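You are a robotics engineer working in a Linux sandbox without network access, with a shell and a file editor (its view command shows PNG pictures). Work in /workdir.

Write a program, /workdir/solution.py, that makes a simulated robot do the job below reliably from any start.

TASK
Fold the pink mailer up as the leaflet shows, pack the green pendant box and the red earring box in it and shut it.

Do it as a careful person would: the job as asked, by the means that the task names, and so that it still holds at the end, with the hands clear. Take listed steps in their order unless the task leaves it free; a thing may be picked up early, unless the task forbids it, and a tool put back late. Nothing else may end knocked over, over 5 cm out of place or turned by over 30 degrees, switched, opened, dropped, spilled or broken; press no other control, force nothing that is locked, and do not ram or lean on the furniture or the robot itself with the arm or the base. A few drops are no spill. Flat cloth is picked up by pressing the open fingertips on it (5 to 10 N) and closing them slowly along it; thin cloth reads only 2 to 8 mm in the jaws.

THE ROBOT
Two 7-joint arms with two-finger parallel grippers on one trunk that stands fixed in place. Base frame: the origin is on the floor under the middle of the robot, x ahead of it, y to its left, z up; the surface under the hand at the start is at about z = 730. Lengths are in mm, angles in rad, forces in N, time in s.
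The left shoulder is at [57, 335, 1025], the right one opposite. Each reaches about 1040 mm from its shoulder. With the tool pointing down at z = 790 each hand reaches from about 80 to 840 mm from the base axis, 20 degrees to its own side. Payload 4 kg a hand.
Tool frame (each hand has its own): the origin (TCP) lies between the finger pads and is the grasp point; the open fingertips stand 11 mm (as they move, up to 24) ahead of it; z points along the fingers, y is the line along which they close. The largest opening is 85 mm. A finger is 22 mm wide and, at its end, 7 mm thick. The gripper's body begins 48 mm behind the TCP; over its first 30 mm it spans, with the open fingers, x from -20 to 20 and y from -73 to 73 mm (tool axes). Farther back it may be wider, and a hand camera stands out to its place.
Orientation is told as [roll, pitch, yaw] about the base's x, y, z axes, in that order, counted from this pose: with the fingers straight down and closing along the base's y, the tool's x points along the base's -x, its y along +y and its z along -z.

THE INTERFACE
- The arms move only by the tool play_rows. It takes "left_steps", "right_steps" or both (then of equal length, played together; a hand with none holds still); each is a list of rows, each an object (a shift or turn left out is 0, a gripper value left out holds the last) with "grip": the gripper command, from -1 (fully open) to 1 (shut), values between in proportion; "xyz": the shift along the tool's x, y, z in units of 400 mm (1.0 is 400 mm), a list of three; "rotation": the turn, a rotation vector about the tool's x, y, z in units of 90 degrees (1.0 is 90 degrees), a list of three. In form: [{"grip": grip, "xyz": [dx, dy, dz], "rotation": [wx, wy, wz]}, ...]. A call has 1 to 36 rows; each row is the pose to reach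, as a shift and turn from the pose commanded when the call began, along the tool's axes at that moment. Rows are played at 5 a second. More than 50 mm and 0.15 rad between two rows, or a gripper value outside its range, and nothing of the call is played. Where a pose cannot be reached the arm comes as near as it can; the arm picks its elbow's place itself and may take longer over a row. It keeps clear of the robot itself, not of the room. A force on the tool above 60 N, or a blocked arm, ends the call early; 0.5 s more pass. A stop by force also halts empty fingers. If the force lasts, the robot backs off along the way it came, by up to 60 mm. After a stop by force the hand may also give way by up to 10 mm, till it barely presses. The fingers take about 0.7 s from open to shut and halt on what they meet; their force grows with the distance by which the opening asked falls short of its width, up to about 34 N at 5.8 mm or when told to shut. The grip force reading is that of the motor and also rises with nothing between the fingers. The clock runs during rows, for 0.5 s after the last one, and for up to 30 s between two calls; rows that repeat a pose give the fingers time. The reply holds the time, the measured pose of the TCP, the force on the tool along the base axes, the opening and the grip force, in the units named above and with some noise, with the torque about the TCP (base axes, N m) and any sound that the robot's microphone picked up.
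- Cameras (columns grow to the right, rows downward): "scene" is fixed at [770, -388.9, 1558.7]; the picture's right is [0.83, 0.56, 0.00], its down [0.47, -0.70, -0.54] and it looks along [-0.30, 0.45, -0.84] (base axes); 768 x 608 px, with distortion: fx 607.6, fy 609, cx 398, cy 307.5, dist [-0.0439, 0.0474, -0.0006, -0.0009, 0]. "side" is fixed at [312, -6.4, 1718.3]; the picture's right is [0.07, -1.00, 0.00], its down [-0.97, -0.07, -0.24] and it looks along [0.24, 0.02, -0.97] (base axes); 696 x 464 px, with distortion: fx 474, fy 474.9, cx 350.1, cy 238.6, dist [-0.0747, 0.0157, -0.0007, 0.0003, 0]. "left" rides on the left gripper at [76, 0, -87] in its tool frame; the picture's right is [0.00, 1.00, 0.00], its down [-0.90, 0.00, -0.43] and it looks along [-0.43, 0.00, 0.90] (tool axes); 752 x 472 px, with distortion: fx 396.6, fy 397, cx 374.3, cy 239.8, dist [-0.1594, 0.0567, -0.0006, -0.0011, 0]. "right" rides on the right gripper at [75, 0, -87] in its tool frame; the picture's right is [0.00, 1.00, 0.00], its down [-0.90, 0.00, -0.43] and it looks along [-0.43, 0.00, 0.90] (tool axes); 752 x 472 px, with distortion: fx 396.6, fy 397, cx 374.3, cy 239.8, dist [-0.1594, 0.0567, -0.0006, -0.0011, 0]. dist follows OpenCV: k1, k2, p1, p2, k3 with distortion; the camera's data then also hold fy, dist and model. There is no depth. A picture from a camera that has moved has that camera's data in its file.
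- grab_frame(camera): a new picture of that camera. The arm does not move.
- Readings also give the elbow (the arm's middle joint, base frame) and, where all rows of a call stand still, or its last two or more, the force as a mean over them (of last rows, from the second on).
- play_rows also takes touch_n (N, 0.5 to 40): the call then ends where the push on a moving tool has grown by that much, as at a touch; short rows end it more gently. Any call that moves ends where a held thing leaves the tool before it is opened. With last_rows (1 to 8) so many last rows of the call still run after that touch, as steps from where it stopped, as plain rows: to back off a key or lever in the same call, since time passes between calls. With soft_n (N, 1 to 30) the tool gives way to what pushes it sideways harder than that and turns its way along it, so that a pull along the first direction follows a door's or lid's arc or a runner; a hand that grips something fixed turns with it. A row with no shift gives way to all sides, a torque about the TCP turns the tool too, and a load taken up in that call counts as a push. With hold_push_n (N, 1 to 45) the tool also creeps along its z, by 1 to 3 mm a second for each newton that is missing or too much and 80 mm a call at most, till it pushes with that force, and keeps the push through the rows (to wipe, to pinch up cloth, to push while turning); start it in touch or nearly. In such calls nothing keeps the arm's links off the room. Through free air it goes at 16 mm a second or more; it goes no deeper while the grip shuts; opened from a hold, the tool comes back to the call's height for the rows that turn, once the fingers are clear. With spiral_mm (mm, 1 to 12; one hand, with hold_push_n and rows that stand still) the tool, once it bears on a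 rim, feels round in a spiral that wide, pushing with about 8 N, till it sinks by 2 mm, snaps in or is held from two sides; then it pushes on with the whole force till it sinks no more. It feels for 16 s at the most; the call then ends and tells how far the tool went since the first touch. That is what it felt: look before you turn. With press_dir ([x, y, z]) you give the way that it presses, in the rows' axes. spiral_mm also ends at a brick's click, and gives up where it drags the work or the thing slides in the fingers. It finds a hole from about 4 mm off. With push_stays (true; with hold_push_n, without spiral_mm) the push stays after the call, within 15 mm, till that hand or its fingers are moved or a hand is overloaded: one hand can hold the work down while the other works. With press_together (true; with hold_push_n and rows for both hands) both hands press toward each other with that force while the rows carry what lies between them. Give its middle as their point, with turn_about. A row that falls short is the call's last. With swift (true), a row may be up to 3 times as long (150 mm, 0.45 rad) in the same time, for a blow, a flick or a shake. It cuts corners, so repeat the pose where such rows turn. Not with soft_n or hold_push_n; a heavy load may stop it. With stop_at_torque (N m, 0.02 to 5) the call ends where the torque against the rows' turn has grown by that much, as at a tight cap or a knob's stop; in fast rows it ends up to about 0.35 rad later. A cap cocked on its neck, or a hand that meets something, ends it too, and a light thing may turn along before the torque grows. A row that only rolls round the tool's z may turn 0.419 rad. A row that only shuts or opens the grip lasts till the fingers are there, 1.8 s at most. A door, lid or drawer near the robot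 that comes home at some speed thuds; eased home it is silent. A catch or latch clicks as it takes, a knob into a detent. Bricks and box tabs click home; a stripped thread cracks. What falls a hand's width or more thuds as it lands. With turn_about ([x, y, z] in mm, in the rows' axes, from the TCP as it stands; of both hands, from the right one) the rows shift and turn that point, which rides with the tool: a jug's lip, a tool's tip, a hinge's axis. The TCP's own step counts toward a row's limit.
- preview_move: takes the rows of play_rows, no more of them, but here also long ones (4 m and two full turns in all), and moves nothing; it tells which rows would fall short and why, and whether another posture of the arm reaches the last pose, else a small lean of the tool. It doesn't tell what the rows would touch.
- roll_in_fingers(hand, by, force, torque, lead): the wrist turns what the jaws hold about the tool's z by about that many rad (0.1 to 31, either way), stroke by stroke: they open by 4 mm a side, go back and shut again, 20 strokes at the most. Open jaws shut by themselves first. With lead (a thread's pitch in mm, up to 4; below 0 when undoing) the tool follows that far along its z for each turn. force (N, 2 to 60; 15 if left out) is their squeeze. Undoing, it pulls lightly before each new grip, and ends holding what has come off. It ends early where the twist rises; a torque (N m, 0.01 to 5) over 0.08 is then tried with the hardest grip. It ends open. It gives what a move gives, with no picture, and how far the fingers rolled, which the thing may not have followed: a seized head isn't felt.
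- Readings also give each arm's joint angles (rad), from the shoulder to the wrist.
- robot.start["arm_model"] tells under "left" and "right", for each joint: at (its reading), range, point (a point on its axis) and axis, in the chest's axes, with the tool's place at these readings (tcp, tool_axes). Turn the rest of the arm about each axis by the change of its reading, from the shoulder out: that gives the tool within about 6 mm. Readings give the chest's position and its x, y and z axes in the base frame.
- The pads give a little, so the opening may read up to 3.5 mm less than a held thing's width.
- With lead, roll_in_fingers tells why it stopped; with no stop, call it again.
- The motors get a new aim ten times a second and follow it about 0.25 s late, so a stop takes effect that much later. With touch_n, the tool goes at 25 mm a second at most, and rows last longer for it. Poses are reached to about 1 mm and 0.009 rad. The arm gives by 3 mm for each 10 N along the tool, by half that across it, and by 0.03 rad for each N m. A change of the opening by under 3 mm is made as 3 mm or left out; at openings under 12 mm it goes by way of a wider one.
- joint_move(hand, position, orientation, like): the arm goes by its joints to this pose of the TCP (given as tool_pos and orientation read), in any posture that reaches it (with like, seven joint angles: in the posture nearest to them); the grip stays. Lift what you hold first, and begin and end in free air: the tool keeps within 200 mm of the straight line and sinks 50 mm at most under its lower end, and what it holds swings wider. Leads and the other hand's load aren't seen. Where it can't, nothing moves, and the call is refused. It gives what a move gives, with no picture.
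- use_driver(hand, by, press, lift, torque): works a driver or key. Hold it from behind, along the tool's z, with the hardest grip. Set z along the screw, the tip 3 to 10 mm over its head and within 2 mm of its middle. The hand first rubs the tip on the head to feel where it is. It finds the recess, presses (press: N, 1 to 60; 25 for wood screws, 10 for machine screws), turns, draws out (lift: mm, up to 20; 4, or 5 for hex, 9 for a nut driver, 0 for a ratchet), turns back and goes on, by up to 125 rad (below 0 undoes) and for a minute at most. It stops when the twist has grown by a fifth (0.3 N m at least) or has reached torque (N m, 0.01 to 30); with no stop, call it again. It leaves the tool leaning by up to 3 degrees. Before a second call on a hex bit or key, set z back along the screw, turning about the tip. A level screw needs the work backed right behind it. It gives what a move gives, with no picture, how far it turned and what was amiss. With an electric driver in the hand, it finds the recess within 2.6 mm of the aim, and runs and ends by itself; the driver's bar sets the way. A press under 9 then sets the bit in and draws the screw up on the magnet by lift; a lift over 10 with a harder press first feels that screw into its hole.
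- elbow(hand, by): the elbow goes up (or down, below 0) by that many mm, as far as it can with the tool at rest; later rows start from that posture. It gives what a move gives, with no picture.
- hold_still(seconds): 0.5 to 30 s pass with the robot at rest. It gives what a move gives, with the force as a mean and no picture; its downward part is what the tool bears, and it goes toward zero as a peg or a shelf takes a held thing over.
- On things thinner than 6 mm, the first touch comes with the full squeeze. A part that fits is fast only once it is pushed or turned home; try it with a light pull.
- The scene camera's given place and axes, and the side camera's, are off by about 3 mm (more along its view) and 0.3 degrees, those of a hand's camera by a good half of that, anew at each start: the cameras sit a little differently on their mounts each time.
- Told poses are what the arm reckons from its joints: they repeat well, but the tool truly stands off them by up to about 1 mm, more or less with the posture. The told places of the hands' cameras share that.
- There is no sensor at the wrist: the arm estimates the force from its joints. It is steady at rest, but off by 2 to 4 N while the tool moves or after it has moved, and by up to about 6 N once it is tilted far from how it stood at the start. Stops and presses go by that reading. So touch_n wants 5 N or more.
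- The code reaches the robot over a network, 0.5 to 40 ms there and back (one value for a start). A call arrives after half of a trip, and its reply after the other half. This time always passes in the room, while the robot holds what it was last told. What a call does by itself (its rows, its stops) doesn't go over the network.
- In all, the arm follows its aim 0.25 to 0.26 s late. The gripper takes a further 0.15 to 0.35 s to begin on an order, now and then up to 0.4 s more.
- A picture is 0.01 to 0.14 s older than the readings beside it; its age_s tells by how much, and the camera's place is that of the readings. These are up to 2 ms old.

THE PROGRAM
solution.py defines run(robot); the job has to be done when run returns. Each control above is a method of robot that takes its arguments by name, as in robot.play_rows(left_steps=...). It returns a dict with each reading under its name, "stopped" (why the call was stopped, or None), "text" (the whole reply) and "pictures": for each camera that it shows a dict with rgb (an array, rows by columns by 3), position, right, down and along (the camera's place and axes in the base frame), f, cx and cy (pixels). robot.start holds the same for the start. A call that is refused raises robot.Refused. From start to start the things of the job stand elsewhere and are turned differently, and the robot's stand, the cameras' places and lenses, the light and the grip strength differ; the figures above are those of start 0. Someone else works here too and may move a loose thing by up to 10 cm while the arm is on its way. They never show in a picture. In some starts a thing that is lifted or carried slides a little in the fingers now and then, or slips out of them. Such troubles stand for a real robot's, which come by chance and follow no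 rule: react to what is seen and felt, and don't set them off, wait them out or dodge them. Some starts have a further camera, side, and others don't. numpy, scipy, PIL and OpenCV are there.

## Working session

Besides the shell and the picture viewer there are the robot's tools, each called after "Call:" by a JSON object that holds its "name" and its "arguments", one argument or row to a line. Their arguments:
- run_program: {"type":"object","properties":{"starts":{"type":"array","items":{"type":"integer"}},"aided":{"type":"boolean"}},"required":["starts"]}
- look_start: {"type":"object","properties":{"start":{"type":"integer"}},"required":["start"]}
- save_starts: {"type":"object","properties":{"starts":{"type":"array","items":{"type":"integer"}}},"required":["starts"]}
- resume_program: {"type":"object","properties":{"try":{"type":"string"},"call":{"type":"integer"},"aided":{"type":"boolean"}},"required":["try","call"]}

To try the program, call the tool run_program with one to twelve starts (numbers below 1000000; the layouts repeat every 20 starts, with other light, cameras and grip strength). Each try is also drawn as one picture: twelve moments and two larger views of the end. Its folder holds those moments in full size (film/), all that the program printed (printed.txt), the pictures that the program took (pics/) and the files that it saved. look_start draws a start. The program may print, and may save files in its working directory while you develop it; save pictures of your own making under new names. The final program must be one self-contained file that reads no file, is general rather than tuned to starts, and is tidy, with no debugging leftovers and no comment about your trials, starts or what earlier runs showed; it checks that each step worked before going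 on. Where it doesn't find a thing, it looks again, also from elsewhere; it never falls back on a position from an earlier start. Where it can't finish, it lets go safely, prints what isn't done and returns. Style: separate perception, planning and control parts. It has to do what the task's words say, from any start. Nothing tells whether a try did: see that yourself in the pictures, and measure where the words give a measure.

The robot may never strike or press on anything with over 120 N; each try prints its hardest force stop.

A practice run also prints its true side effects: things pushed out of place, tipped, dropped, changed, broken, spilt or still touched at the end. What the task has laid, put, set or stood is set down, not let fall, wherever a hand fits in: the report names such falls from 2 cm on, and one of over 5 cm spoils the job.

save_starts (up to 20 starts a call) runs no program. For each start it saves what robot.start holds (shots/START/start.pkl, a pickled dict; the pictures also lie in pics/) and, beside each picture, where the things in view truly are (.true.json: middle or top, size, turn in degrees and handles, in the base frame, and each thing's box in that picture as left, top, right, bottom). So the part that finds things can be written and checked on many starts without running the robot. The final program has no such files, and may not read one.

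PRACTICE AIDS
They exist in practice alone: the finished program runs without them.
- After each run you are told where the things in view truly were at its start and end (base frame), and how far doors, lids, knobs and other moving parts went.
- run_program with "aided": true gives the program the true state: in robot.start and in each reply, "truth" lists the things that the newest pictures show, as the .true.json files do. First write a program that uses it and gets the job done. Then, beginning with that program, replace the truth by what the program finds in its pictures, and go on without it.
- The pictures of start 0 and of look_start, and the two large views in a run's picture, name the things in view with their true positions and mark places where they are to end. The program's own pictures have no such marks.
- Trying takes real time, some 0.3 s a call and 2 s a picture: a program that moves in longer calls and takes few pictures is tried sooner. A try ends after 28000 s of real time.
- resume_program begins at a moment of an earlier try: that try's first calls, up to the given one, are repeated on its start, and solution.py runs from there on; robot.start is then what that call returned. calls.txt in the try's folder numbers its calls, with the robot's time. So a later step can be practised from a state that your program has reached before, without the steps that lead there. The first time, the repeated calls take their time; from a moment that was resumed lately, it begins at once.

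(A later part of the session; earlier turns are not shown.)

```bash
cd /workdir/dev; cat a_head.py p_see.py
```

```text
"""Folds a card mailer, packs two small boxes into it and shuts it.

Lengths are in mm, angles in degrees, forces in N. All work is done in the bench frame: x to the robot's
right, y away from it, z up from the table. The mailer's own frame has the same axes when it lies square
with its lid away from the robot, and its origin under the middle of its floor. A thing's state is a dict
of its place (x, y, yaw) and of how far each of its panels is folded.
"""
import re
from collections import defaultdict, namedtuple
from functools import partial

import cv2
import numpy as np
from scipy import ndimage
from scipy.spatial.transform import Rotation

TABLE_HEIGHT = 730.0
TO_BENCH = np.array([[0.0, -1.0, 0.0], [1.0, 0.0, 0.0], [0.0, 0.0, 1.0]])
LEFT, RIGHT = "left", "right"
OTHER = {LEFT: RIGHT, RIGHT: LEFT}
SIGN = {LEFT: -1, RIGHT: 1}
PLACE = ("x", "y", "yaw")


class Mishap(Exception):
    """Something that spoils one go at a step, which can then be begun anew."""


class Trouble(Exception):
    """Something that keeps the job from going on."""


def vec(*values):
    return np.array(values, float)


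def cos(degrees):
    return np.cos(np.radians(degrees))


def sin(degrees):
    return np.sin(np.radians(degrees))


def unit(vectors):
    return vectors / np.maximum(np.linalg.norm(vectors, axis=-1, keepdims=True), 1e-9)


def turn(axis, degrees):
    """The rotation by so many degrees about a unit axis."""
    x, y, z = axis
    cross = np.array([[0.0, -z, y], [z, 0.0, -x], [-y, x, 0.0]])
    return np.eye(3) + sin(degrees) * cross + (1 - cos(degrees)) * cross @ cross


def spin(degrees):
    return turn((0, 0, 1), degrees)


def from_base(point):
    return TO_BENCH @ np.asarray(point, float) - vec(0, 0, TABLE_HEIGHT)


def state_at(place, angles=()):
    return defaultdict(float, {**dict(angles), **dict(zip(PLACE, place))})


def place_of(state):
    return vec(*(state[name] for name in PLACE))


# ---------------------------------------------------------------- perception: the shapes of the things

CARD = 2.6


class Shape:
    """A thing of flat panels, each given as name: (parent, point on its hinge, hinge axis, outline) in the
    plane in which they all lie when unfolded. The first panel lies level at the given height."""

    def __init__(self, panels, colour, thickness=0.0, height=0.0, spacing=6.0):
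        self.panels, self.colour, self.thickness, self.height = panels, colour, thickness, height
        outlines = [np.array(panel[3], float) for panel in panels.values()]
        self.corner = np.floor(np.vstack(outlines).min(axis=0)) - 4
        columns, rows = (np.vstack(outlines).max(axis=0) + 5 - self.corner).astype(int) * 2
        self.chart = np.full((rows, columns), -1, np.int16)
        for index, outline in enumerate(outlines):
            cv2.fillPoly(self.chart, [np.round((outline - self.corner) * 2).astype(np.int32)], index)
        rim = []
        for index, outline in enumerate(outlines):
            sense = np.sign(cv2.contourArea(outline.astype(np.float32), oriented=True))
            for start, end in zip(outline, np.roll(outline, -1, axis=0)):
                count, (x, y) = int(np.linalg.norm(end - start) / spacing + 0.4), sense * unit(end - start)
                rim += [(*start + (end - start) * (step + 0.5) / count, 0, y, -x, 0, index) for step in range(count)]
        rim = np.array(rim)
        self.rim, self.outward, self.owner = rim[:, :3], rim[:, 3:6], rim[:, 6].astype(int)
        self.cut = self.panel_at(self.rim + 1.2 * self.outward) < 0

    def panel_at(self, points):
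        """The number of the panel under each point of the unfolded plane, or -1."""
        cell = np.clip(np.round((points[..., :2] - self.corner) * 2), 0, np.array(self.chart.shape[::-1]) - 1).astype(int)
        return self.chart[cell[..., 1], cell[..., 0]]

    def frames(self, state):
        """The rotations and shifts that take each panel's middle plane to where it is."""
        frames = {}
        for name, (parent, point, axis, _) in self.panels.items():
            if parent is None:
                frames[name] = spin(state["yaw"]), vec(state["x"], state["y"], self.height + self.thickness / 2)
            else:
                (axes, shift), fold, point = frames[parent], turn((*axis, 0), state[name]), vec(*point, 0)
                frames[name] = axes @ fold, axes @ (point - fold @ point) + shift
        return tuple(np.array(part) for part in zip(*frames.values()))

    def skin(self, state, spacing):
        """Points spread evenly over all panels."""
        rows, columns = np.mgrid[spacing:self.chart.shape[0]:2 * spacing, spacing:self.chart.shape[1]:2 * spacing]
        owner = self.chart[rows, columns]
        flat = np.dstack([columns / 2 + self.corner[0], rows / 2 + self.corner[1], 0 * rows])[owner >= 0]
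        return carried(self.frames(state), owner[owner >= 0], flat)

    def crossings(self, frames, eye, points):
        """For each panel and point, at what share of the way from the eye to the point the line of sight
        meets that panel; inf where it passes it by."""
        axes, shifts = frames
        start = np.einsum("pi,pij->pj", eye - shifts, axes)[:, None]
        way = (points - eye) @ axes
        share = -start[..., 2] / np.where(np.abs(way[..., 2]) < 1e-6, 1e-6, way[..., 2])
        met = self.panel_at(start + share[..., None] * way) == np.arange(len(axes))[:, None]
        return np.where(met & (share > 0), share, np.inf)

    def outline(self, frames, eye):
        """The rim points at which the thing's colour ends, as seen from the eye: their panels, where they
        lie on the unfolded face that is turned to the eye, and which way the colour ends in the room."""
        axes = frames[0][self.owner]
        sight = unit(carried(frames, self.owner, self.rim) - eye)
        facing = -np.sum(sight * axes[:, :, 2], axis=1)
        flat = self.rim + np.sign(facing)[:, None] * vec(0, 0, self.thickness / 2)
        points, outward = carried(frames, self.owner, flat), np.einsum("nij,nj->ni", axes, self.outward)
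        across = unit(np.cross(np.cross(axes[:, :, 2], outward), sight))
        across *= np.sign(np.sum(across * outward, axis=1))[:, None]
        others = np.arange(len(frames[0]))[:, None] != self.owner
        inside, outside = (np.where(others, self.crossings(frames, eye, points + step * across), np.inf).min(axis=0)
                           for step in (-3, 3.5))
        cut_shows = self.cut & (np.sum(outward * sight, axis=1) < -0.55) & (outside > 1.01)
        usable = (inside > 0.995) & (np.abs(facing) > 0.17) & (np.isinf(outside) | cut_shows)
        return self.owner[usable], flat[usable], across[usable]


def carried(frames, owner, flat):
    return np.einsum("nij,nj->ni", frames[0][owner], flat) + frames[1][owner]


def mailer_shape():
    def whole(half):
        return half + [(-x, y) for x, y in reversed(half) if x]

    panels = {
        "floor": (None, None, None, whole([(83, -54), (83, 54)])),
        "front wall": ("floor", (0, -54), (-1, 0), whole([(0, -108), (7, -111), (10, -118), (80, -118), (80, -54)])),
        "back wall": ("floor", (0, 54), (1, 0), whole([(80, 54), (80, 119)])),
        "lid": ("back wall", (0, 119), (1, 0), whole([(71.5, 119), (71.5, 223.6)])),
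        "flap": ("lid", (0, 223.6), (1, 0), whole([(66.5, 223.6), (66.5, 261), (64, 271), (57, 278), (47, 280.5)]))}
    right_half = {
        "front ear": ("front wall", [(80, -57), (80, -116), (105, -115), (128, -101), (128, -61), (124, -57)]),
        "back ear": ("back wall", [(80, 57), (124, 57), (128, 61), (128, 102), (105, 116), (80, 117)]),
        "outer wall": ("floor", [(83, -55), (148.2, -55), (148.2, 55), (83, 55)]),
        "strip": ("outer wall", [(148.2, -51), (155, -51), (155, 51), (148.2, 51)]),
        "inner wall": ("strip", [(155, -51), (218.5, -48), (218.5, 48), (155, 51)]),
        "wing": ("lid", [(71.5, 121.5), (84, 123), (95, 128), (105, 136), (115, 147), (126.5, 165), (126.5, 196), (71.5, 217)])}
    for side, sign in SIGN.items():
        for name, (parent, outline) in right_half.items():
            outline = [(sign * x, y) for x, y in outline]
            panels[f"{side} {name}"] = (parent if parent in panels else f"{side} {parent}", outline[0], (0, -sign), outline)
    return Shape(panels, "pink", CARD)


class Box(Shape):
    """A shut box: its top, with four sides folded down from it."""

    def __init__(self, name, colour, size):
        self.name, (self.width, self.length, height) = name, size
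        corners = [vec(self.width * x, self.length * y) / 2 for x, y in ((-1, -1), (1, -1), (1, 1), (-1, 1))]
        panels = {"top": (None, None, None, corners)}
        for index, (start, end) in enumerate(zip(corners, corners[1:] + corners[:1])):
            down = unit(start + end) * height
            panels[f"side {index}"] = ("top", start, unit(end - start), [start, end, end + down, start + down])
        super().__init__(panels, colour, height=height, spacing=4.0)
        self.cut[:] = False

    def state(self, place):
        return state_at(place, {name: 90.0 for name in self.panels})

    def probes(self):
        """Points on the top, which have its colour, and around it, which have not, with their weights."""
        top = self.owner == 0
        points = np.vstack([self.rim[top] * 0.8, self.rim[top] * 0.45, self.rim[top] + 16 * self.outward[top]])
        return points + vec(0, 0, self.height), np.repeat([0.5, 0.5, -1.0], top.sum()) / top.sum()


MAILER = mailer_shape()
GREEN_BOX = Box("green pendant box", "green", (50.0, 72.0, 20.0))
RED_BOX = Box("red earring box", "red", (46.0, 46.0, 22.0))


# ---------------------------------------------------------------- perception: pictures and fits

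def ramp(values, low, high):
    return np.clip((values - low) / (high - low), 0, 1)


class Picture:
    """A camera's picture as maps of how well each pixel shows each colour, and the way from room to pixel."""

    def __init__(self, camera, data):
        self.camera, self.eye = camera, from_base(data["position"])
        self.axes = TO_BENCH @ np.column_stack([data["right"], data["down"], data["along"]])
        self.focal, self.centre = vec(data["f"], data.get("fy", data["f"])), vec(data["cx"], data["cy"])
        self.distortion = data.get("dist", [0.0] * 5)
        red, green, blue = np.moveaxis(cv2.GaussianBlur(data["rgb"].astype(np.float32), (0, 0), 0.7), -1, 0)
        total = red + green + blue + 30
        magenta, warm = (red + blue - 2 * green) / total, (red - blue) / total
        dark = total < 0.3 * np.percentile(total[::4, ::4], 75)
        black = dark & (np.abs(magenta) < 0.07) & (np.abs(warm) < 0.12)
        fingers = ndimage.maximum_filter(ndimage.minimum_filter(black, 7), 13)
        self.maps = {name: np.where(fingers, np.nan, values).astype(np.float32) for name, values in (
            ("pink", ramp(magenta, 0.0, 0.11) * ramp(warm, -0.02, 0.04)),
            ("red", ramp(magenta, 0.16, 0.23) * ramp(warm, 0.1, 0.18)),
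            ("green", ramp(-magenta, 0.05, 0.17) * ramp(warm, -0.14, -0.1)))}
        self.maps["not table"] = (dark | (np.abs(magenta + 0.02) > 0.075) | (np.abs(warm - 0.04) > 0.16)).astype(np.float32)

    def pixels(self, points, offsets):
        """Where points show, given the cameras' offsets from their told places (shift and small turn)."""
        offset = offsets[self.camera]
        local = (points - self.eye) @ self.axes
        local = local + offset[:3] + np.cross(np.radians(offset[3:]), local)
        depth = np.maximum(local[..., 2], 1e-3)
        x, y = local[..., 0] / depth, local[..., 1] / depth
        k1, k2, p1, p2, k3 = self.distortion
        square = np.minimum(x * x + y * y, 2.0)
        bend = 1 + square * (k1 + square * (k2 + square * k3))
        return np.stack([x * bend + 2 * p1 * x * y + p2 * (square + 2 * x * x),
                         y * bend + 2 * p2 * x * y + p1 * (square + 2 * y * y)], axis=-1) * self.focal + self.centre

    def read(self, colour, pixels):
        """The colour's map at a table of pixels; nan where nothing is known."""
        pixels = np.clip(pixels, -9, 9999).astype(np.float32)
        return cv2.remap(self.maps[colour], pixels[..., 0], pixels[..., 1], cv2.INTER_LINEAR, borderValue=np.nan)


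class Edges:
    """Where a shape's colour ends in a picture, within so many pixels of where its state says it should."""

    def __init__(self, shape, frames, picture, offsets, within):
        self.picture = picture
        owner, flat, across = shape.outline(frames, picture.eye)
        points = carried(frames, owner, flat)
        pixels = picture.pixels(points, offsets)
        normals = unit(picture.pixels(points + across, offsets) - pixels)
        steps = np.arange(-within - 3, within + 4)
        lines = pixels[:, None] + steps[:, None] * normals[:, None]
        values = picture.read(shape.colour, lines) if len(lines) else np.zeros((0, len(steps)))
        known = np.isfinite(values[:, within:within + 7]).all(axis=1)
        drops = np.nan_to_num(values[:, :-4] + values[:, 1:-3] - values[:, 3:-1] - values[:, 4:]) / 2
        best = 1 + np.argmax((drops * np.exp(-(steps[2:-2] / (within + 1)) ** 2))[:, 1:-1], axis=1)
        before, peak, after = (np.take_along_axis(drops, best[:, None] + step, axis=1)[:, 0] for step in (-1, 0, 1))
        shift = steps[2:-2][best] + np.clip((after - before) / np.maximum(4 * peak - 2 * (before + after), 1e-3), -1, 1)
        self.owner, self.flat, self.normals = owner[known], flat[known], normals[known]
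        self.found, self.strength = (pixels + shift[:, None] * normals)[known], ramp(peak, 0.12, 0.4)[known]

    def misses(self, frames, offsets):
        pixels = self.picture.pixels(carried(frames, self.owner, self.flat), offsets)
        return np.sum((pixels - self.found) * self.normals, axis=1)


class Fit:
    """Brings a shape's state into line with pictures."""

    def __init__(self, shape, state, pictures, offsets):
        self.shape, self.state, self.pictures, self.offsets = shape, state.copy(), pictures, offsets.copy()

    def edges(self, within):
        frames = self.shape.frames(self.state)
        return [Edges(self.shape, frames, picture, self.offsets, within) for picture in self.pictures]

    def strengths(self, within=2, panel=None):
        """How clearly each point of the outline, or of one panel's part in it, is seen where it should be."""
        return np.concatenate([edges.strength if panel is None else edges.strength[edges.owner == list(self.shape.panels).index(panel)]
                               for edges in self.edges(within)])

    def support(self, panel=None):
        strengths = self.strengths(panel=panel)
        return strengths.sum() / (len(strengths) + 2)

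    def search(self, points, weights, centre, reach, yaws, cell):
        """Takes the place near the centre at which the weighted points show the colour best; gives how well."""
        count, margin = int(reach / cell), int(np.linalg.norm(points[:, :2], axis=1).max() / cell) + 2
        steps, size = np.arange(-count - margin, count + margin + 1) * cell, 2 * count + 1
        x, y = np.meshgrid(centre[0] + steps, centre[1] + steps)
        levels, layers = np.round(points[:, 2] / 21) * 21, {}
        for level in set(levels):
            grid = np.dstack([x, y, np.full_like(x, level)])
            seen = np.array([picture.read(self.shape.colour, picture.pixels(grid, self.offsets)) for picture in self.pictures])
            layers[level] = ((np.nansum(seen, axis=0) + 0.03) / (np.isfinite(seen).sum(axis=0) + 0.1)).astype(np.float32)
        best = -np.inf
        for yaw in yaws:
            cells = np.round((points @ spin(yaw).T)[:, :2] / cell).astype(int) + margin
            score = sum(np.float32(weight) * layers[level][row:row + size, column:column + size]
                        for (column, row), level, weight in zip(cells, levels, weights))
            if score.max() > best:
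                row, column = np.unravel_index(score.argmax(), score.shape)
                best = score.max()
                self.state.update(x=x[0, column + margin], y=y[row + margin, 0], yaw=float(yaw))
        return best

    def scan(self, hinge, angles):
        """Takes the fold of a hinge at which most of the outline is seen."""
        def score(angle):
            self.state[hinge] = angle
            return np.sum(self.strengths(3) - 0.45)
        self.state[hinge] = float(max(angles, key=score))

    def refine(self, freedom=(), cameras=(), widths=(12, 7, 4, 3)):
        """Shifts the place, the hinges that are given some freedom and these cameras' offsets till the
        outline lies on the edges."""
        names = {"x": 15, "y": 15, "yaw": 8, **dict(freedom)}
        spread = np.concatenate([list(names.values()), *[[1.0, 1.0, 1.3, 0.1, 0.1, 0.1]] * len(cameras)])
        first = np.concatenate([[self.state[name] for name in names], *[self.offsets[camera] for camera in cameras]])

        def misses(shares, found):
            values = first + shares * spread
            self.state.update(zip(names, values))
            self.offsets.update(zip(cameras, values[len(names):].reshape(-1, 6)))
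            frames = self.shape.frames(self.state)
            return np.concatenate([edges.misses(frames, self.offsets) for edges in found])

        shares = np.zeros(len(spread))
        for within in widths:
            found = self.edges(within)
            strength = np.concatenate([edges.strength for edges in found])
            miss = misses(shares, found)
            slopes = np.column_stack([(misses(shares + step, found) - miss) / 0.01 for step in 0.01 * np.eye(len(shares))])
            change = np.zeros(len(shares))
            for scale in (within / 2, within / 3, within / 3):
                weights = strength / (1 + ((miss + slopes @ change) / scale) ** 2) ** 2 / 8
                change = -np.linalg.solve(slopes.T * weights @ slopes + np.eye(len(shares)), slopes.T @ (weights * miss) + shares)
            shares = shares + change
            misses(shares, found)
        return self
```

```bash
cd /workdir/dev; cat p_eyes.py b_pose.py d_ctl.py
```

```text
SIGHTED = 0.55
CELL = 6.0
MAP_X, MAP_Y = np.meshgrid(np.arange(-620, 520, CELL), np.arange(140, 920, CELL))


class Eyes:
    """Takes pictures and finds the mailer, the boxes and the free table in them."""

    def __init__(self, robot):
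        self.robot = robot
        self.fixed = [camera for camera in robot.start["pictures"] if camera not in SIGN]
        self.offsets = defaultdict(lambda: np.zeros(6))

    def first_pictures(self):
        return [Picture(camera, data) for camera, data in self.robot.start["pictures"].items()]

    def take(self, *cameras):
        return [Picture(camera, self.robot.grab_frame(camera=camera)["pictures"][camera]) for camera in cameras]

    def search_mailer(self, state, pictures, reach, turning):
        """The state moved to where the pictures show most of the mailer's colour."""
        fit, points = Fit(MAILER, state, pictures, self.offsets), MAILER.skin(state_at((0, 0, 0), state), 20)
        yaws = state["yaw"] + np.arange(-turning, turning, 5)
        fit.search(points, np.full(len(points), 1 / len(points)), place_of(state), reach, yaws, 7)
        return fit.state

    def calibrate(self, blank, pictures):
        """Learns the hand cameras' offsets from several views of the flat blank; gives its state, or None
        if the views disagree."""
        fit = Fit(MAILER, blank, pictures, self.offsets).refine().refine(cameras=list(SIGN), widths=(6, 3, 3))
        if min(Fit(MAILER, fit.state, [picture], fit.offsets).support() for picture in pictures) < SIGHTED:
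            return None
        self.offsets = fit.offsets
        return fit.state

    def follow_mailer(self, state, pictures, hinges=()):
        """The mailer's state, starting from the expected one; these hinges may have any fold. None if the
        mailer isn't seen."""
        freedom = {name: 15 if name in hinges else 4 for name in list(MAILER.panels)[1:]}

        def settled(first):
            fit = Fit(MAILER, first, pictures, self.offsets).refine(freedom)
            for hinge in hinges:
                fit.scan(hinge, np.arange(-8, 150, 4))
            return fit.refine(freedom, widths=(6, 4, 3))

        fit = settled(state)
        if fit.support() < 0.7:
            fit = max(fit, settled(self.search_mailer(fit.state, pictures, 150, 45)), key=Fit.support)
        return fit.state if fit.support() > SIGHTED else None

    def has_moved(self, state, pictures):
        """Whether close views, which may show little of the mailer, speak against this state."""
        strengths = Fit(MAILER, state, pictures, self.offsets).strengths(within=9)
        return len(strengths) > 25 and strengths.mean() < 0.4

    def find_box(self, box, pictures, centre, reach):
        """The box's place, or None."""
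        fit = Fit(box, box.state((0, 0, 0)), pictures, self.offsets)
        if fit.search(*box.probes(), centre, reach, range(-90, 90, 10), 4) < 0.3:
            return None
        coarse, fit.pictures = place_of(fit.state), [picture for picture in pictures if picture.camera in SIGN]
        return place_of(fit.state) if fit.refine(widths=(8, 5, 3)).support() > 0.3 else coarse

    def clutter(self, pictures, blank, boxes):
        """A map of the bench: 1 where no picture shows bare table, the blank or a box, a little where none
        shows anything."""
        points = np.dstack([MAP_X, MAP_Y, 0 * MAP_X])
        seen = np.array([picture.read("not table", picture.pixels(points, self.offsets)) for picture in pictures])
        clutter = np.nan_to_num(np.fmin.reduce(seen).round(), nan=0.05)
        covered = MAILER.panel_at((points - vec(blank["x"], blank["y"], 0)) @ spin(blank["yaw"])) >= 0
        for x, y, _ in boxes:
            covered |= np.hypot(MAP_X - x, MAP_Y - y) < 46
        return np.where(ndimage.binary_dilation(covered, iterations=2), 0, ndimage.grey_opening(clutter, 2))

# ---------------------------------------------------------------- planning: hand poses and reach

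DOWN = np.array([[0.0, -1.0, 0.0], [-1.0, 0.0, 0.0], [0.0, 0.0, -1.0]])
FULL_OPENING = 85.0
MIDDLE_TWIST = 137.0
SHOULDER = {LEFT: vec(-335, 57, 295), RIGHT: vec(335, 57, 295)}


def tip_reach(opening):
    """How far the fingertips stand ahead of the TCP."""
    return np.sqrt(57.15 ** 2 - (opening / 2 - 5.7) ** 2) - 32.9


def leaning(lean):
    size = np.hypot(*lean)
    return turn((-lean[1] / size, lean[0] / size, 0), size) if size > 1e-6 else np.eye(3)


class Pose:
    """A hand's pose, told by the point between its fingertips.

    twist: the turn about the fingers; at 0 they close along x and the camera is on the robot's side.
    lean: the way (x, y) in which the hand's body leans from upright, as long as the angle.
    opening: the gap between the fingers; with squeeze they are told to shut on a thing that wide.
    """

    def __init__(self, tip, twist, lean=(0, 0), opening=0.0, squeeze=False):
        self.tip, self.twist, self.lean = vec(*tip), float(twist), vec(*lean)
        self.opening, self.squeeze = float(opening), squeeze

    @property
    def axes(self):
        return leaning(self.lean) @ spin(self.twist) @ DOWN

    @property
    def tcp(self):
        return self.tip - self.axes[:, 2] * tip_reach(self.opening)

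    def but(self, **changes):
        return Pose(**{**vars(self), **changes})

    def turned_to(self, axes):
        body = -axes[:, 2]
        lean = unit(body[:2]) * np.degrees(np.arctan2(np.hypot(*body[:2]), body[2]))
        upright = leaning(lean).T @ axes @ DOWN.T
        twist = np.degrees(np.arctan2(upright[1, 0], upright[0, 0]))
        return self.but(twist=nearest_turn(twist, self.twist), lean=lean)

    def swung(self, degrees):
        """Turned about the line along which the fingers close."""
        return self.turned_to(self.axes @ turn((0, 1, 0), degrees))

    def shifted(self, x=0.0, y=0.0, z=0.0):
        return self.but(tip=self.tip + vec(x, y, z))

    def at_height(self, z):
        return self.but(tip=(*self.tip[:2], z))

    def backed(self, distance):
        return self.but(tip=self.tip - distance * self.axes[:, 2])

    def mirrored(self, sign):
        """The right hand's pose as it is for sign 1, the left hand's counterpart for sign -1."""
        return self.but(tip=self.tip * (sign, 1, 1), twist=self.twist * sign, lean=self.lean * (sign, 1))

    def toward(self, other, share):
        def mix(name):
            return getattr(self, name) * (1 - share) + getattr(other, name) * share
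        return Pose(mix("tip"), mix("twist"), mix("lean"), mix("opening"), other.squeeze)


def nearest_turn(angle, middle):
    return (angle - middle + 180) % 360 - 180 + middle


def in_range(hand, twist):
    """The same twist within the turns that this hand's wrist can make."""
    return nearest_turn(twist, -MIDDLE_TWIST * SIGN[hand])


def placed(hand, pose, place):
    """A pose in the frame of a thing at the place (x, y, yaw) as that hand's pose in the bench frame."""
    x, y, yaw = place
    turned = spin(yaw)
    return pose.but(tip=turned @ pose.tip + vec(x, y, 0), twist=in_range(hand, pose.twist + yaw),
                    lean=turned[:2, :2] @ pose.lean)


def reach_margin(hand, pose):
    """How far the pose is from where the arm is stretched or doubled up, or the hand meets the robot's stand."""
    distance = np.linalg.norm(pose.tcp - 310 * pose.axes[:, 2] - SHOULDER[hand])
    return min(distance - 240, 735 - distance, (pose.tcp - 110 * pose.axes[:, 2])[1] - 165)


def easiest(options, poses_of):
    """The first option for which all (hand, pose) are well within reach, or else the one nearest to that."""
    return max(options, key=lambda option: min(35, *(reach_margin(hand, pose) for hand, pose in poses_of(option))))


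# ---------------------------------------------------------------- control

ROWS_PER_CALL = 36
ARM_GIVE = 0.5


class Hands:
    """Moves the two hands along poses in the bench frame and keeps their readings."""

    def __init__(self, robot):
        self.robot = robot
        self.reading = robot.start
        self.aim = {hand: self.measured(hand) for hand in SIGN}
        self.unloaded = {}
        self.clicks = 0

    def measured(self, hand):
        turned = Rotation.from_euler("xyz", self.reading[hand + "_orientation"]).as_matrix()
        axes, opening = TO_BENCH @ turned @ np.diag([-1.0, 1.0, -1.0]), self.opening(hand)
        tip = from_base(self.reading[hand + "_tool_pos"]) + axes[:, 2] * tip_reach(opening)
        rough_twist = SIGN[hand] * (np.degrees(self.reading[hand + "_joint angles"][6]) - MIDDLE_TWIST)
        return Pose(tip, rough_twist, opening=opening).turned_to(axes)

    def opening(self, hand):
        return float(np.clip(self.reading[hand + "_width"], 0, FULL_OPENING))

    def force(self, hand):
        return TO_BENCH @ np.asarray(self.reading[hand + "_ft_force"], float)

    def resync(self, hand):
        """Takes the place that the hand has reached as its aim."""
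        aim, real = self.aim[hand], self.measured(hand)
        tip = real.tcp + real.axes[:, 2] * tip_reach(aim.opening)
        self.aim[hand] = real.but(tip=tip, opening=aim.opening, squeeze=aim.squeeze)

    def rows(self, hand, poses):
        tcp, axes = self.aim[hand].tcp, self.aim[hand].axes
        return [{"xyz": (axes.T @ (pose.tcp - tcp) / 400).tolist(),
                 "rotation": (Rotation.from_matrix(axes.T @ pose.axes).as_rotvec() / (np.pi / 2)).tolist(),
                 "grip": 1.0 if pose.squeeze else float(np.clip(1 - 2 * pose.opening / FULL_OPENING, -1, 1))}
                for pose in poses]

    def call(self, batch, options):
        """One call of the robot; tells why it was stopped, or None."""
        steps = {hand + "_steps": self.rows(hand, poses) for hand, poses in batch.items()}
        try:
            self.reading = self.robot.play_rows(**steps, **options)
        except self.robot.Refused as refusal:
            raise Mishap(f"a move was refused ({refusal})") from refusal
        self.clicks += sum(line.count("click") for line in self.reading["text"].splitlines() if line.startswith("heard"))
        self.aim.update({hand: poses[-1] for hand, poses in batch.items()})
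        if self.reading["stopped"]:
            for hand in SIGN:
                self.resync(hand)
        for hand in batch:
            if "hold_push_n" in options or hand + " hand out of reach" in self.reading["text"]:
                self.resync(hand)
        return self.reading["stopped"]

    def play(self, poses, carrying=False, **options):
        """Plays equally long lists of poses, one for each moving hand. Card that shifts in the fingers ends
        nothing, unless a thing is being carried, and a touch that was asked for just ends the move."""
        size = min(ROWS_PER_CALL, len(next(iter(poses.values()))))
        bearing = {hand: [self.aim[hand]] for hand in self.unloaded if hand not in poses}
        stopped = self.call({hand: some[:size] for hand, some in poses.items()}, options)
        if stopped and "as much as was asked" in stopped:
            return
        if stopped and (carrying or "left the tool" not in stopped):
            raise Mishap(stopped.split(";")[0])
        if stopped:
            size = int(re.search(r"row (\d+)", stopped + " row 1")[1]) - 1
            if bearing:
                self.move_both(bearing, pace=10)
        elif "hold_push_n" not in options and any(np.linalg.norm(self.aim[hand].tip - some[size - 1].tip) > 25 for hand, some in poses.items()):
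            raise Mishap("a pose is out of reach")
        rest = {hand: some[size:] for hand, some in poses.items() if some[size:]}
        if rest:
            self.move_both(rest, carrying=carrying, **options)

    def move_both(self, ways, pace=45.0, turning=8.0, **options):
        """Takes each hand through its list of poses, in step, by at most pace mm and turning degrees a row."""
        last = {hand: self.aim[hand] for hand in ways}
        poses = {hand: [] for hand in ways}
        for index in range(max(len(way) for way in ways.values())):
            goal = {hand: way[min(index, len(way) - 1)] for hand, way in ways.items()}
            count = max(rows_between(last[hand], goal[hand], pace, turning) for hand in ways)
            for hand in ways:
                poses[hand] += [last[hand].toward(goal[hand], (row + 1) / count) for row in range(count)]
            last = goal
        self.play(poses, **options)

    def move(self, hand, *way, **options):
        self.move_both({hand: way}, **options)

    def press(self, hand, force):
        """From just over a surface, bears on it with that force and with next to none along it."""
        self.unloaded[hand] = self.aim[hand]
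        wanted = self.force(hand) + vec(0, 0, force)
        shift = vec(*unit((SHOULDER[hand] - self.aim[hand].tip)[:2]) * 0.11 * force, -2 - 0.38 * force)
        for _ in range(4):
            self.move(hand, *[self.aim[hand].shifted(*shift)] * 2, pace=8)
            shift = (self.force(hand) - wanted) * ARM_GIVE
            if np.linalg.norm(shift) < 2:
                break

    def ease(self, hand, height=0.0):
        """Ends a press and lifts the hand."""
        free = self.unloaded.pop(hand)
        self.move(hand, free, free.shifted(z=height), pace=14)

    def push_along(self, hand, poses, direction, force):
        """Follows poses while pushing that way with a steady force, then backs off."""
        self.play({hand: poses}, hold_push_n=force, press_dir=(self.aim[hand].axes.T @ direction).tolist())
        self.move(hand, self.aim[hand].shifted(*-direction * (ARM_GIVE * force + 12)), pace=10)
        self.resync(hand)

    def back_out(self, hand):
        """Lets go of what the hand presses or holds, setting a box down first, and draws it back."""
        self.unloaded.pop(hand, None)
        self.resync(hand)
        if self.aim[hand].squeeze and self.opening(hand) > 30:
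            self.move(hand, self.aim[hand].at_height(3), touch_n=5)
        pose = self.aim[hand]
        free = pose.but(opening=min(pose.opening + 14, FULL_OPENING), squeeze=False) if pose.squeeze else pose
        self.move(hand, free, free, free.backed(np.clip(260 - free.tip[2], 0, 70)), pace=15)

    def wait(self, seconds):
        self.reading = self.robot.hold_still(seconds=seconds)


def rows_between(start, end, pace, turning):
    shift, tilt = np.linalg.norm(end.tip - start.tip), np.linalg.norm(end.lean - start.lean)
    twist, spread = abs(end.twist - start.twist), abs(end.opening - start.opening)
    if shift + tilt + spread < 1e-6:
        return max(1, int(np.ceil(twist / 22)))
    angle = np.hypot(twist + tilt * np.radians(np.linalg.norm(start.lean + end.lean)) / 4 * (twist > 0), tilt)
    swing = (shift + 24 * np.radians(tilt) + spread / 5) / 48
    return max(1, int(np.ceil(max(shift / pace, swing, angle / turning) - 1e-6)))
```

```bash
cd /workdir/dev; cat c_plan.py
```

```text
# ---------------------------------------------------------------- planning: where to work

BLANK_ROOM = ((-220, 220, -55, 55), (-128, 128, -85, 205), (-68, 68, 0, 280))
FLAT_ROOM = ((-278, 278, -45, 90), (-150, 150, 0, 290))
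FOLDING_ROOM = ((-278, 278, -85, 110), (-150, 150, 0, 230))
HANDS_ROOM = ((-262, 262, -85, 60), (-190, 190, 0, 100), (-150, 150, 0, 190))
BOX_ROOM = ((-65, 65, -65, 65),)


def within(rooms, x, y, margin=0.0):
    """Whether (x, y) lies in one of the rooms, each a place and rectangles (left, right, near, far) about it."""
    inside = False
    for (middle_x, middle_y, yaw), rectangles in rooms:
        across, along = np.tensordot(spin(-yaw)[:2, :2], [x - middle_x, y - middle_y], 1)
        for left, right, near, far in rectangles:
            inside = inside | (left - margin < across) & (across < right + margin) & (near - margin < along) & (along < far + margin)
    return inside


def free_place(clutter, room, cost):
    """The cheapest place on the map that has the room free around it."""
    steps = np.arange(-55, 56) * CELL
    overlap = cv2.filter2D(clutter, -1, within([((0, 0, 0), room)], *np.meshgrid(steps, steps)).astype(float))
    best = np.argmin(cost + 12 * overlap)
    return vec(MAP_X.flat[best], MAP_Y.flat[best], 0)


def work_places(clutter):
    """Where the blank is to lie while its lid is still flat, and where it is folded after that."""
    folding = free_place(clutter, FOLDING_ROOM, np.hypot(MAP_X + 60, MAP_Y - 412 + 0.05 * MAP_X))
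    return free_place(clutter, FLAT_ROOM, np.hypot(MAP_X - folding[0], MAP_Y - 380)), folding


def rooms_needed(mailer, flat_place, folding_place):
    """The parts of the table that the mailer and the hands will still take up."""
    rooms = [(folding_place, HANDS_ROOM)]
    if mailer["back wall"] < 45:
        rooms += [(place, BLANK_ROOM) for place in np.linspace(place_of(mailer), flat_place, 6)]
    return rooms


def parking_place(clutter, rooms, place, others):
    """A free place to the right of the mailer for a box that is in the way of the folding."""
    barred = within(rooms, MAP_X, MAP_Y, 65) | within([(other, BOX_ROOM) for other in others], MAP_X, MAP_Y, 40)
    barred |= MAP_X < rooms[0][0][0]
    return free_place(clutter, BOX_ROOM, np.hypot(MAP_X - place[0], MAP_Y - place[1]) + 1000 * barred)


# ---------------------------------------------------------------- planning: the hands' ways
# They are told in the mailer's frame and for the right hand; the left one takes their mirror images.

HALF_FINGER = 11.0
WALL_HINGE, WALL = 54.0, 64.0
SIDE_HINGE, SIDE, SIDE_Y = 83.0, 65.2, -4.0
LID_HINGE, LID, WING_HINGE = vec(55.4, 66.3), 104.6, 71.5
UPRIGHT = 91.5
OVER_WALLS, CARRYING_HEIGHT = 100.0, 54.0


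def lookout(twist=-30.0):
    """From here the hand's camera sees the whole mailer."""
    return Pose((127, -24, 292), twist, (26, -1), FULL_OPENING)


def aside():
    """Where a hand waits and watches while the other one works."""
    return Pose((240, -24, 270), -50, (35, -1), FULL_OPENING)


def edge_lifts(hinge, length):
    """Two ways of an upright finger's face, as (distance from the floor's middle, height). On the first it
    is pushed against the edge of a flat panel and takes it up by friction, far enough to leave it ajar.
    On the second it meets the edge from lower down and stays under it."""
    first = [(hinge + 3 + length * cos(angle), length * sin(angle)) for angle in [0] * 6 + list(range(3, 37, 3))]
    second = [(hinge + length + 8, 0), (hinge + length - 6, 0)]
    return first, second + [(hinge + (length - 6) * cos(angle), length * sin(angle) - 12) for angle in (18, 26, 34, 42)]


def on_wall(angle, radius=50.0):
    """(distance from the floor's middle, height) of a point on the outside of a wall folded that far."""
    return (WALL_HINGE + radius * cos(angle) + CARD / 2 * sin(angle),
            CARD / 2 + radius * sin(angle) - CARD / 2 * cos(angle))


def face_at(way_in, x, along, height, lean=0.0, side_lean=0.0):
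    """Shut fingers outside the front (way_in 1) or the back (-1) wall, with their leading corner there."""
    pose = Pose((x, -way_in * along, height), -180, (side_lean, -way_in * lean))
    return pose.but(tip=pose.tip - way_in * HALF_FINGER * pose.axes[:, 0])


def front_lifting_ways(side_lean):
    """The ways that take up the front wall's edge and that fold the wall."""
    first, second = ([face_at(1, -26, along, height + 7 * abs(sin(side_lean)), side_lean=side_lean) for along, height in way]
                     for way in edge_lifts(WALL_HINGE, WALL))
    away = side_lean + 12 if side_lean < 0 else max(side_lean, 12)
    push = [face_at(1, -26, 84, 36, side_lean=(side_lean + away) / 2), face_at(1, -26, 68, 44, side_lean=away)]
    fold = push + [face_at(1, -26, *on_wall(angle), side_lean=away) for angle in (90, 104, 118)]
    return first, second, fold


def blank_hold():
    return Pose((38, 32, 5), -180, (32, 6))


def front_pinch(floor, wall, opening=CARD, sunk=0.0, swing=0.0):
    """The hand on the front wall, with the floor raised about its back edge and the wall at that angle to
    the table. It is swung toward its own side by so much."""
    hinge = vec(WALL_HINGE, CARD / 2) + (2 * WALL_HINGE - sunk) * vec(-cos(floor), sin(floor))
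    y, z = hinge + 33 * vec(-cos(wall), sin(wall))
    return Pose((30, y, z), -90, (0, wall - 90), opening, squeeze=opening == CARD).swung(swing)


def tipping_ways(swing):
    """The pinching hand's ways that tip the floor up over the held lid, that ease it back and lay it down."""
    def way(*steps):
        return [front_pinch(floor, wall, sunk=sunk, swing=swing) for floor, wall, sunk in steps]
    over = way((15, 85, 0), (30, 92, 0), (45, 99, 0.5), (60, 106, 1), (75, 112, 1.5), (90, 116, 2), (102, 118, 2), (115, 120, 2))
    down = way(*[(floor, 110, 0) for floor in (52, 39, 26, 13, 0, 0, 0, 0, 0, 0)], (0, 96, 0), (0, 84, 0))
    return over, over[-2:3:-1] + way((66, 110, 0)), down


def lid_hold():
    return Pose((50, 190, 5), -180, (30, 4))


def side_hold():
    """Open fingertips on the flat side, outside the sweep of the ears."""
    return Pose((143, 0, 8), -270, (27, 0), 76)


def overbending_way(way_in, side_lean, last):
    """The way that folds the front (way_in 1) or the back (-1) wall far beyond upright."""
    leans = (0,) * 7 if way_in > 0 else (32, 32, 28, 20, 12, 5, 0)
    way = [face_at(way_in, -45, *on_wall(angle), lean=lean, side_lean=side_lean)
           for angle, lean in zip((52, 75, 90, 105, 120, 135, last), leans)]
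    return way if way_in > 0 else way[2:]


def ways_to_walls(side_lean):
    """The ways from above to the outside of the front wall, to that of the back wall under the leaning lid,
    and out from there again."""
    def way(way_in, *steps):
        return [face_at(way_in, -45, *step, side_lean=side_lean) for step in steps]
    return (way(1, (120, OVER_WALLS), (120, 30)),
            way(-1, (-50, 255, 0), (212, 255, -15), (212, 152, -15), (192, 148, 4), (150, 140, 15), (110, 140, 28),
                (76, 140, 32), (66, 90, 32)),
            way(-1, (90, 60, 28), (130, 80, 25), (165, 200, 0)) + [Pose((140, 110, 265), -180, (26, -10))])


def floor_hold():
    """Shut fingers on the floor, leaning away from the other side."""
    return Pose((36, -8, 4), -270, (14, -2))


def ear_way(way_in, last):
    """The way round the hinge of the front (way_in 1) or the back (-1) ear."""
    way = []
    for angle in np.linspace(-20, last, 11):
        x, y = vec(80, -56) + 33 * vec(cos(angle), sin(angle))
        x, y = vec(x, y) + np.hypot(7 * sin(angle), 12 * cos(angle)) * vec(sin(angle), -cos(angle))
        swing = np.interp(angle, (20, 150), (4, 8) if way_in > 0 else (0, 12))
        way.append(Pose((x, way_in * y, 14), 0, (48, way_in * swing)))
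    return way


def side_lifting_ways():
    """The ways that take up the flat side's end, that raise the whole side and that leave it."""
    def face(x, z):
        return Pose((x + HALF_FINGER, 0, z), -90)
    first, second = ([face(*point) for point in way] for way in edge_lifts(152, 65))
    arc = [face(SIDE_HINGE + 104 * cos(angle), 104 * sin(angle)) for angle in (36, 48, 60, 72, 84, 93)]
    return first, second, [face(183, 47)] + arc, [arc[3], face(190, 100), face(204, 140).but(lean=(15, 0))]


def strip_clamp(outer, lean, opening=CARD, out=3.0, push=0.0):
    """The hand over the narrow strip between the outer and the inner wall, with the outer one raised that far."""
    x, z = vec(SIDE_HINGE, CARD / 2) + (SIDE - push) * vec(cos(outer), sin(outer)) + out * vec(sin(lean), cos(lean))
    return Pose((x, SIDE_Y, z), 0, (lean, -2), opening, squeeze=opening == CARD)


def straddle(inner, outer):
    """The hand with its pads' ends at these two points (x, z)."""
    across = vec(*inner) - vec(*outer)
    x, z = (vec(*inner) + vec(*outer)) / 2
    return Pose((x, SIDE_Y, z), 0, (np.degrees(np.arctan2(across[1], -across[0])), -3), np.linalg.norm(across))


def rolling_way():
    """The way from outside the half-raised side until the fingers hang on both sides of it."""
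    return [straddle(inner, outer) for inner, outer in (
        ((150, 88), (173, 49)), ((100, 84), (122, 44)), ((78, 92), (100, 52)), ((60, 92), (84.5, 54)),
        ((42, 78), (84.5, 46)), ((42, 52), (84.5, 36)), ((48, 36), (84.5, 30)), ((52, 22), (84.3, 22)),
        ((52, 10), (84.3, 10)))]


def side_squeeze(opening, height=10.0):
    """The hand round the rolled side, with its outer pad flat on the outer wall."""
    return Pose((84.3 - opening / 2, SIDE_Y, height), 0, (0, -3), opening, squeeze=opening < 10)


def over_side():
    return Pose((175, SIDE_Y, 125), 0, (30, -3), 45)


def steadying_way(seated):
    """The way onto the top of a side. Where that is still flat, the ears' tops are drawn together under
    the fingers, which sets the walls upright."""
    steps = [(79, 0, 58)] if seated else [(82, 78, 61), (82, 67, 58), (82, 56, 55), (82, 46, 52)]
    return [Pose((x, 0, height), -270, (0, -3), opening) for x, opening, height in steps]


def box_grip(box, lean):
    """The hand round a box, in the box's own frame."""
    return Pose((0, 0, 7), 0, (0, -lean), box.width, squeeze=True)


def grip_turn(box, place, clutter):
    """The yaw at which the right hand has most room to take a box."""
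    def crowding(yaw):
        return clutter[within([((*place[:2], yaw), ((-90, 90, -25, 25),))], MAP_X, MAP_Y)].sum() + abs(yaw) / 30

    period = 90 if box.width == box.length else 180
    return min([yaw for yaw in place[2] % period + np.arange(-270, 90, period) if -135 <= yaw < 45], key=crowding)


def box_berth(grip, side):
    """That grip with the box on the mailer's floor, on the left (side -1) or the right (1). The hand is
    tilted toward the middle so that its links pass over the side wall."""
    tilt = 13
    tilted = grip.turned_to(turn((0, 1, 0), -tilt * side) @ grip.axes)
    return tilted.but(tip=(33.5 * side, 3, CARD + grip.opening / 2 * sin(tilt) + grip.tip[2]))


def along_lid(lid, distance, flap=None, beyond=0.0):
    """(y, z) on the outside of the lid, raised that far, or of the flap, folded that far."""
    point = LID_HINGE + distance * vec(-cos(lid), sin(lid))
    slope = lid if flap is None else lid - flap
    return point + beyond * vec(-cos(slope), sin(slope)) + CARD / 2 * vec(sin(slope), cos(slope))


def lid_clamp(opening=CARD):
    """The hand on the upright lid, reaching in over the flat wing."""
    y, z = along_lid(UPRIGHT, 51) - vec(CARD / 2, 0)
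    return Pose((55, y, z), -270, (48, 1), opening, squeeze=opening == CARD)


def flap_way(last):
    """The way over the top of the upright lid, folding the flap."""
    way = []
    for angle in np.linspace(-14, last, 10):
        normal = vec(sin(UPRIGHT - angle), cos(UPRIGHT - angle))
        y, z = along_lid(UPRIGHT, LID, angle, 40) + 6.8 * abs(normal[0]) * normal
        way.append(Pose((0, y, z + 4), -90, (20, 0)))
    return way


def wing_way(give, last):
    """The way round the wing's hinge. The lid gives way to the push by that much."""
    way = []
    for angle in np.linspace(-22, last, 10):
        x, y = vec(WING_HINGE, 56.8) + 38 * vec(cos(angle), -sin(angle))
        x, y = vec(x, y) + (2 + np.hypot(5 * sin(angle), 7 * cos(angle))) * vec(sin(angle), cos(angle))
        y += give * np.interp(angle, (0, 40, 80, 140), (0, -0.7, 0, 1))
        way.append(Pose((x, y, 110), -90, (62, np.interp(angle, (40, 160), (0, -22)))))
    return way


def load_hold_way():
    """The way under the flap onto the box that lies on the hand's side of the mailer."""
    return [Pose(tip, -270, (4, lean)) for tip, lean in (
        ((150, -55, 90), 0), ((32, -50, 82), -10), ((32, -24, 74), -12), ((32, -14, 45), -12), ((32, -5, 26), -12))]


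def backstop():
    """Shut fingers against the back wall."""
    return Pose((0, 66, 36), -180, (35, 28))


def lid_straddle(lid, flap, beyond=36.0):
    """The hand with its front pad's end on the flap. Once the lid is low the other one bears on it."""
    opening = 48.0
    lean = max(0.0, np.degrees(np.arcsin((beyond * sin(flap) + CARD / 2) / opening)) - lid)
    y, z = along_lid(lid, LID, flap, beyond) + opening / 2 * vec(cos(lean), sin(lean))
    return Pose((8, y, z), -270, (6, -lean), opening)


def lid_press(lid, lean, opening):
    """The hand with its back finger's end on the lid and the other finger clear of the flap."""
    y, z = along_lid(lid, 52) - opening / 2 * vec(cos(lean), sin(lean))
    return Pose((8, y, z), -270, (6, -lean), opening)



def shutting_ways(lid):
    """The ways that lower the lid from that angle, that tuck the flap in, and that press the lid home."""
    lower = [lid_straddle(angle, 80) for angle in np.linspace(lid - 1.5, min(62, lid - 2), 4)]
    tuck = [lid_straddle(*step) for step in ((52, 90), (46, 106), (40, 120), (33, 124), (26, 122), (20, 116), (14, 116, 24))]
    return lower, tuck, [lid_press(*step) for step in ((11, 9, 62), (7, 5, 75), (2, 0, 85), (-4, -4, 85))]
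```

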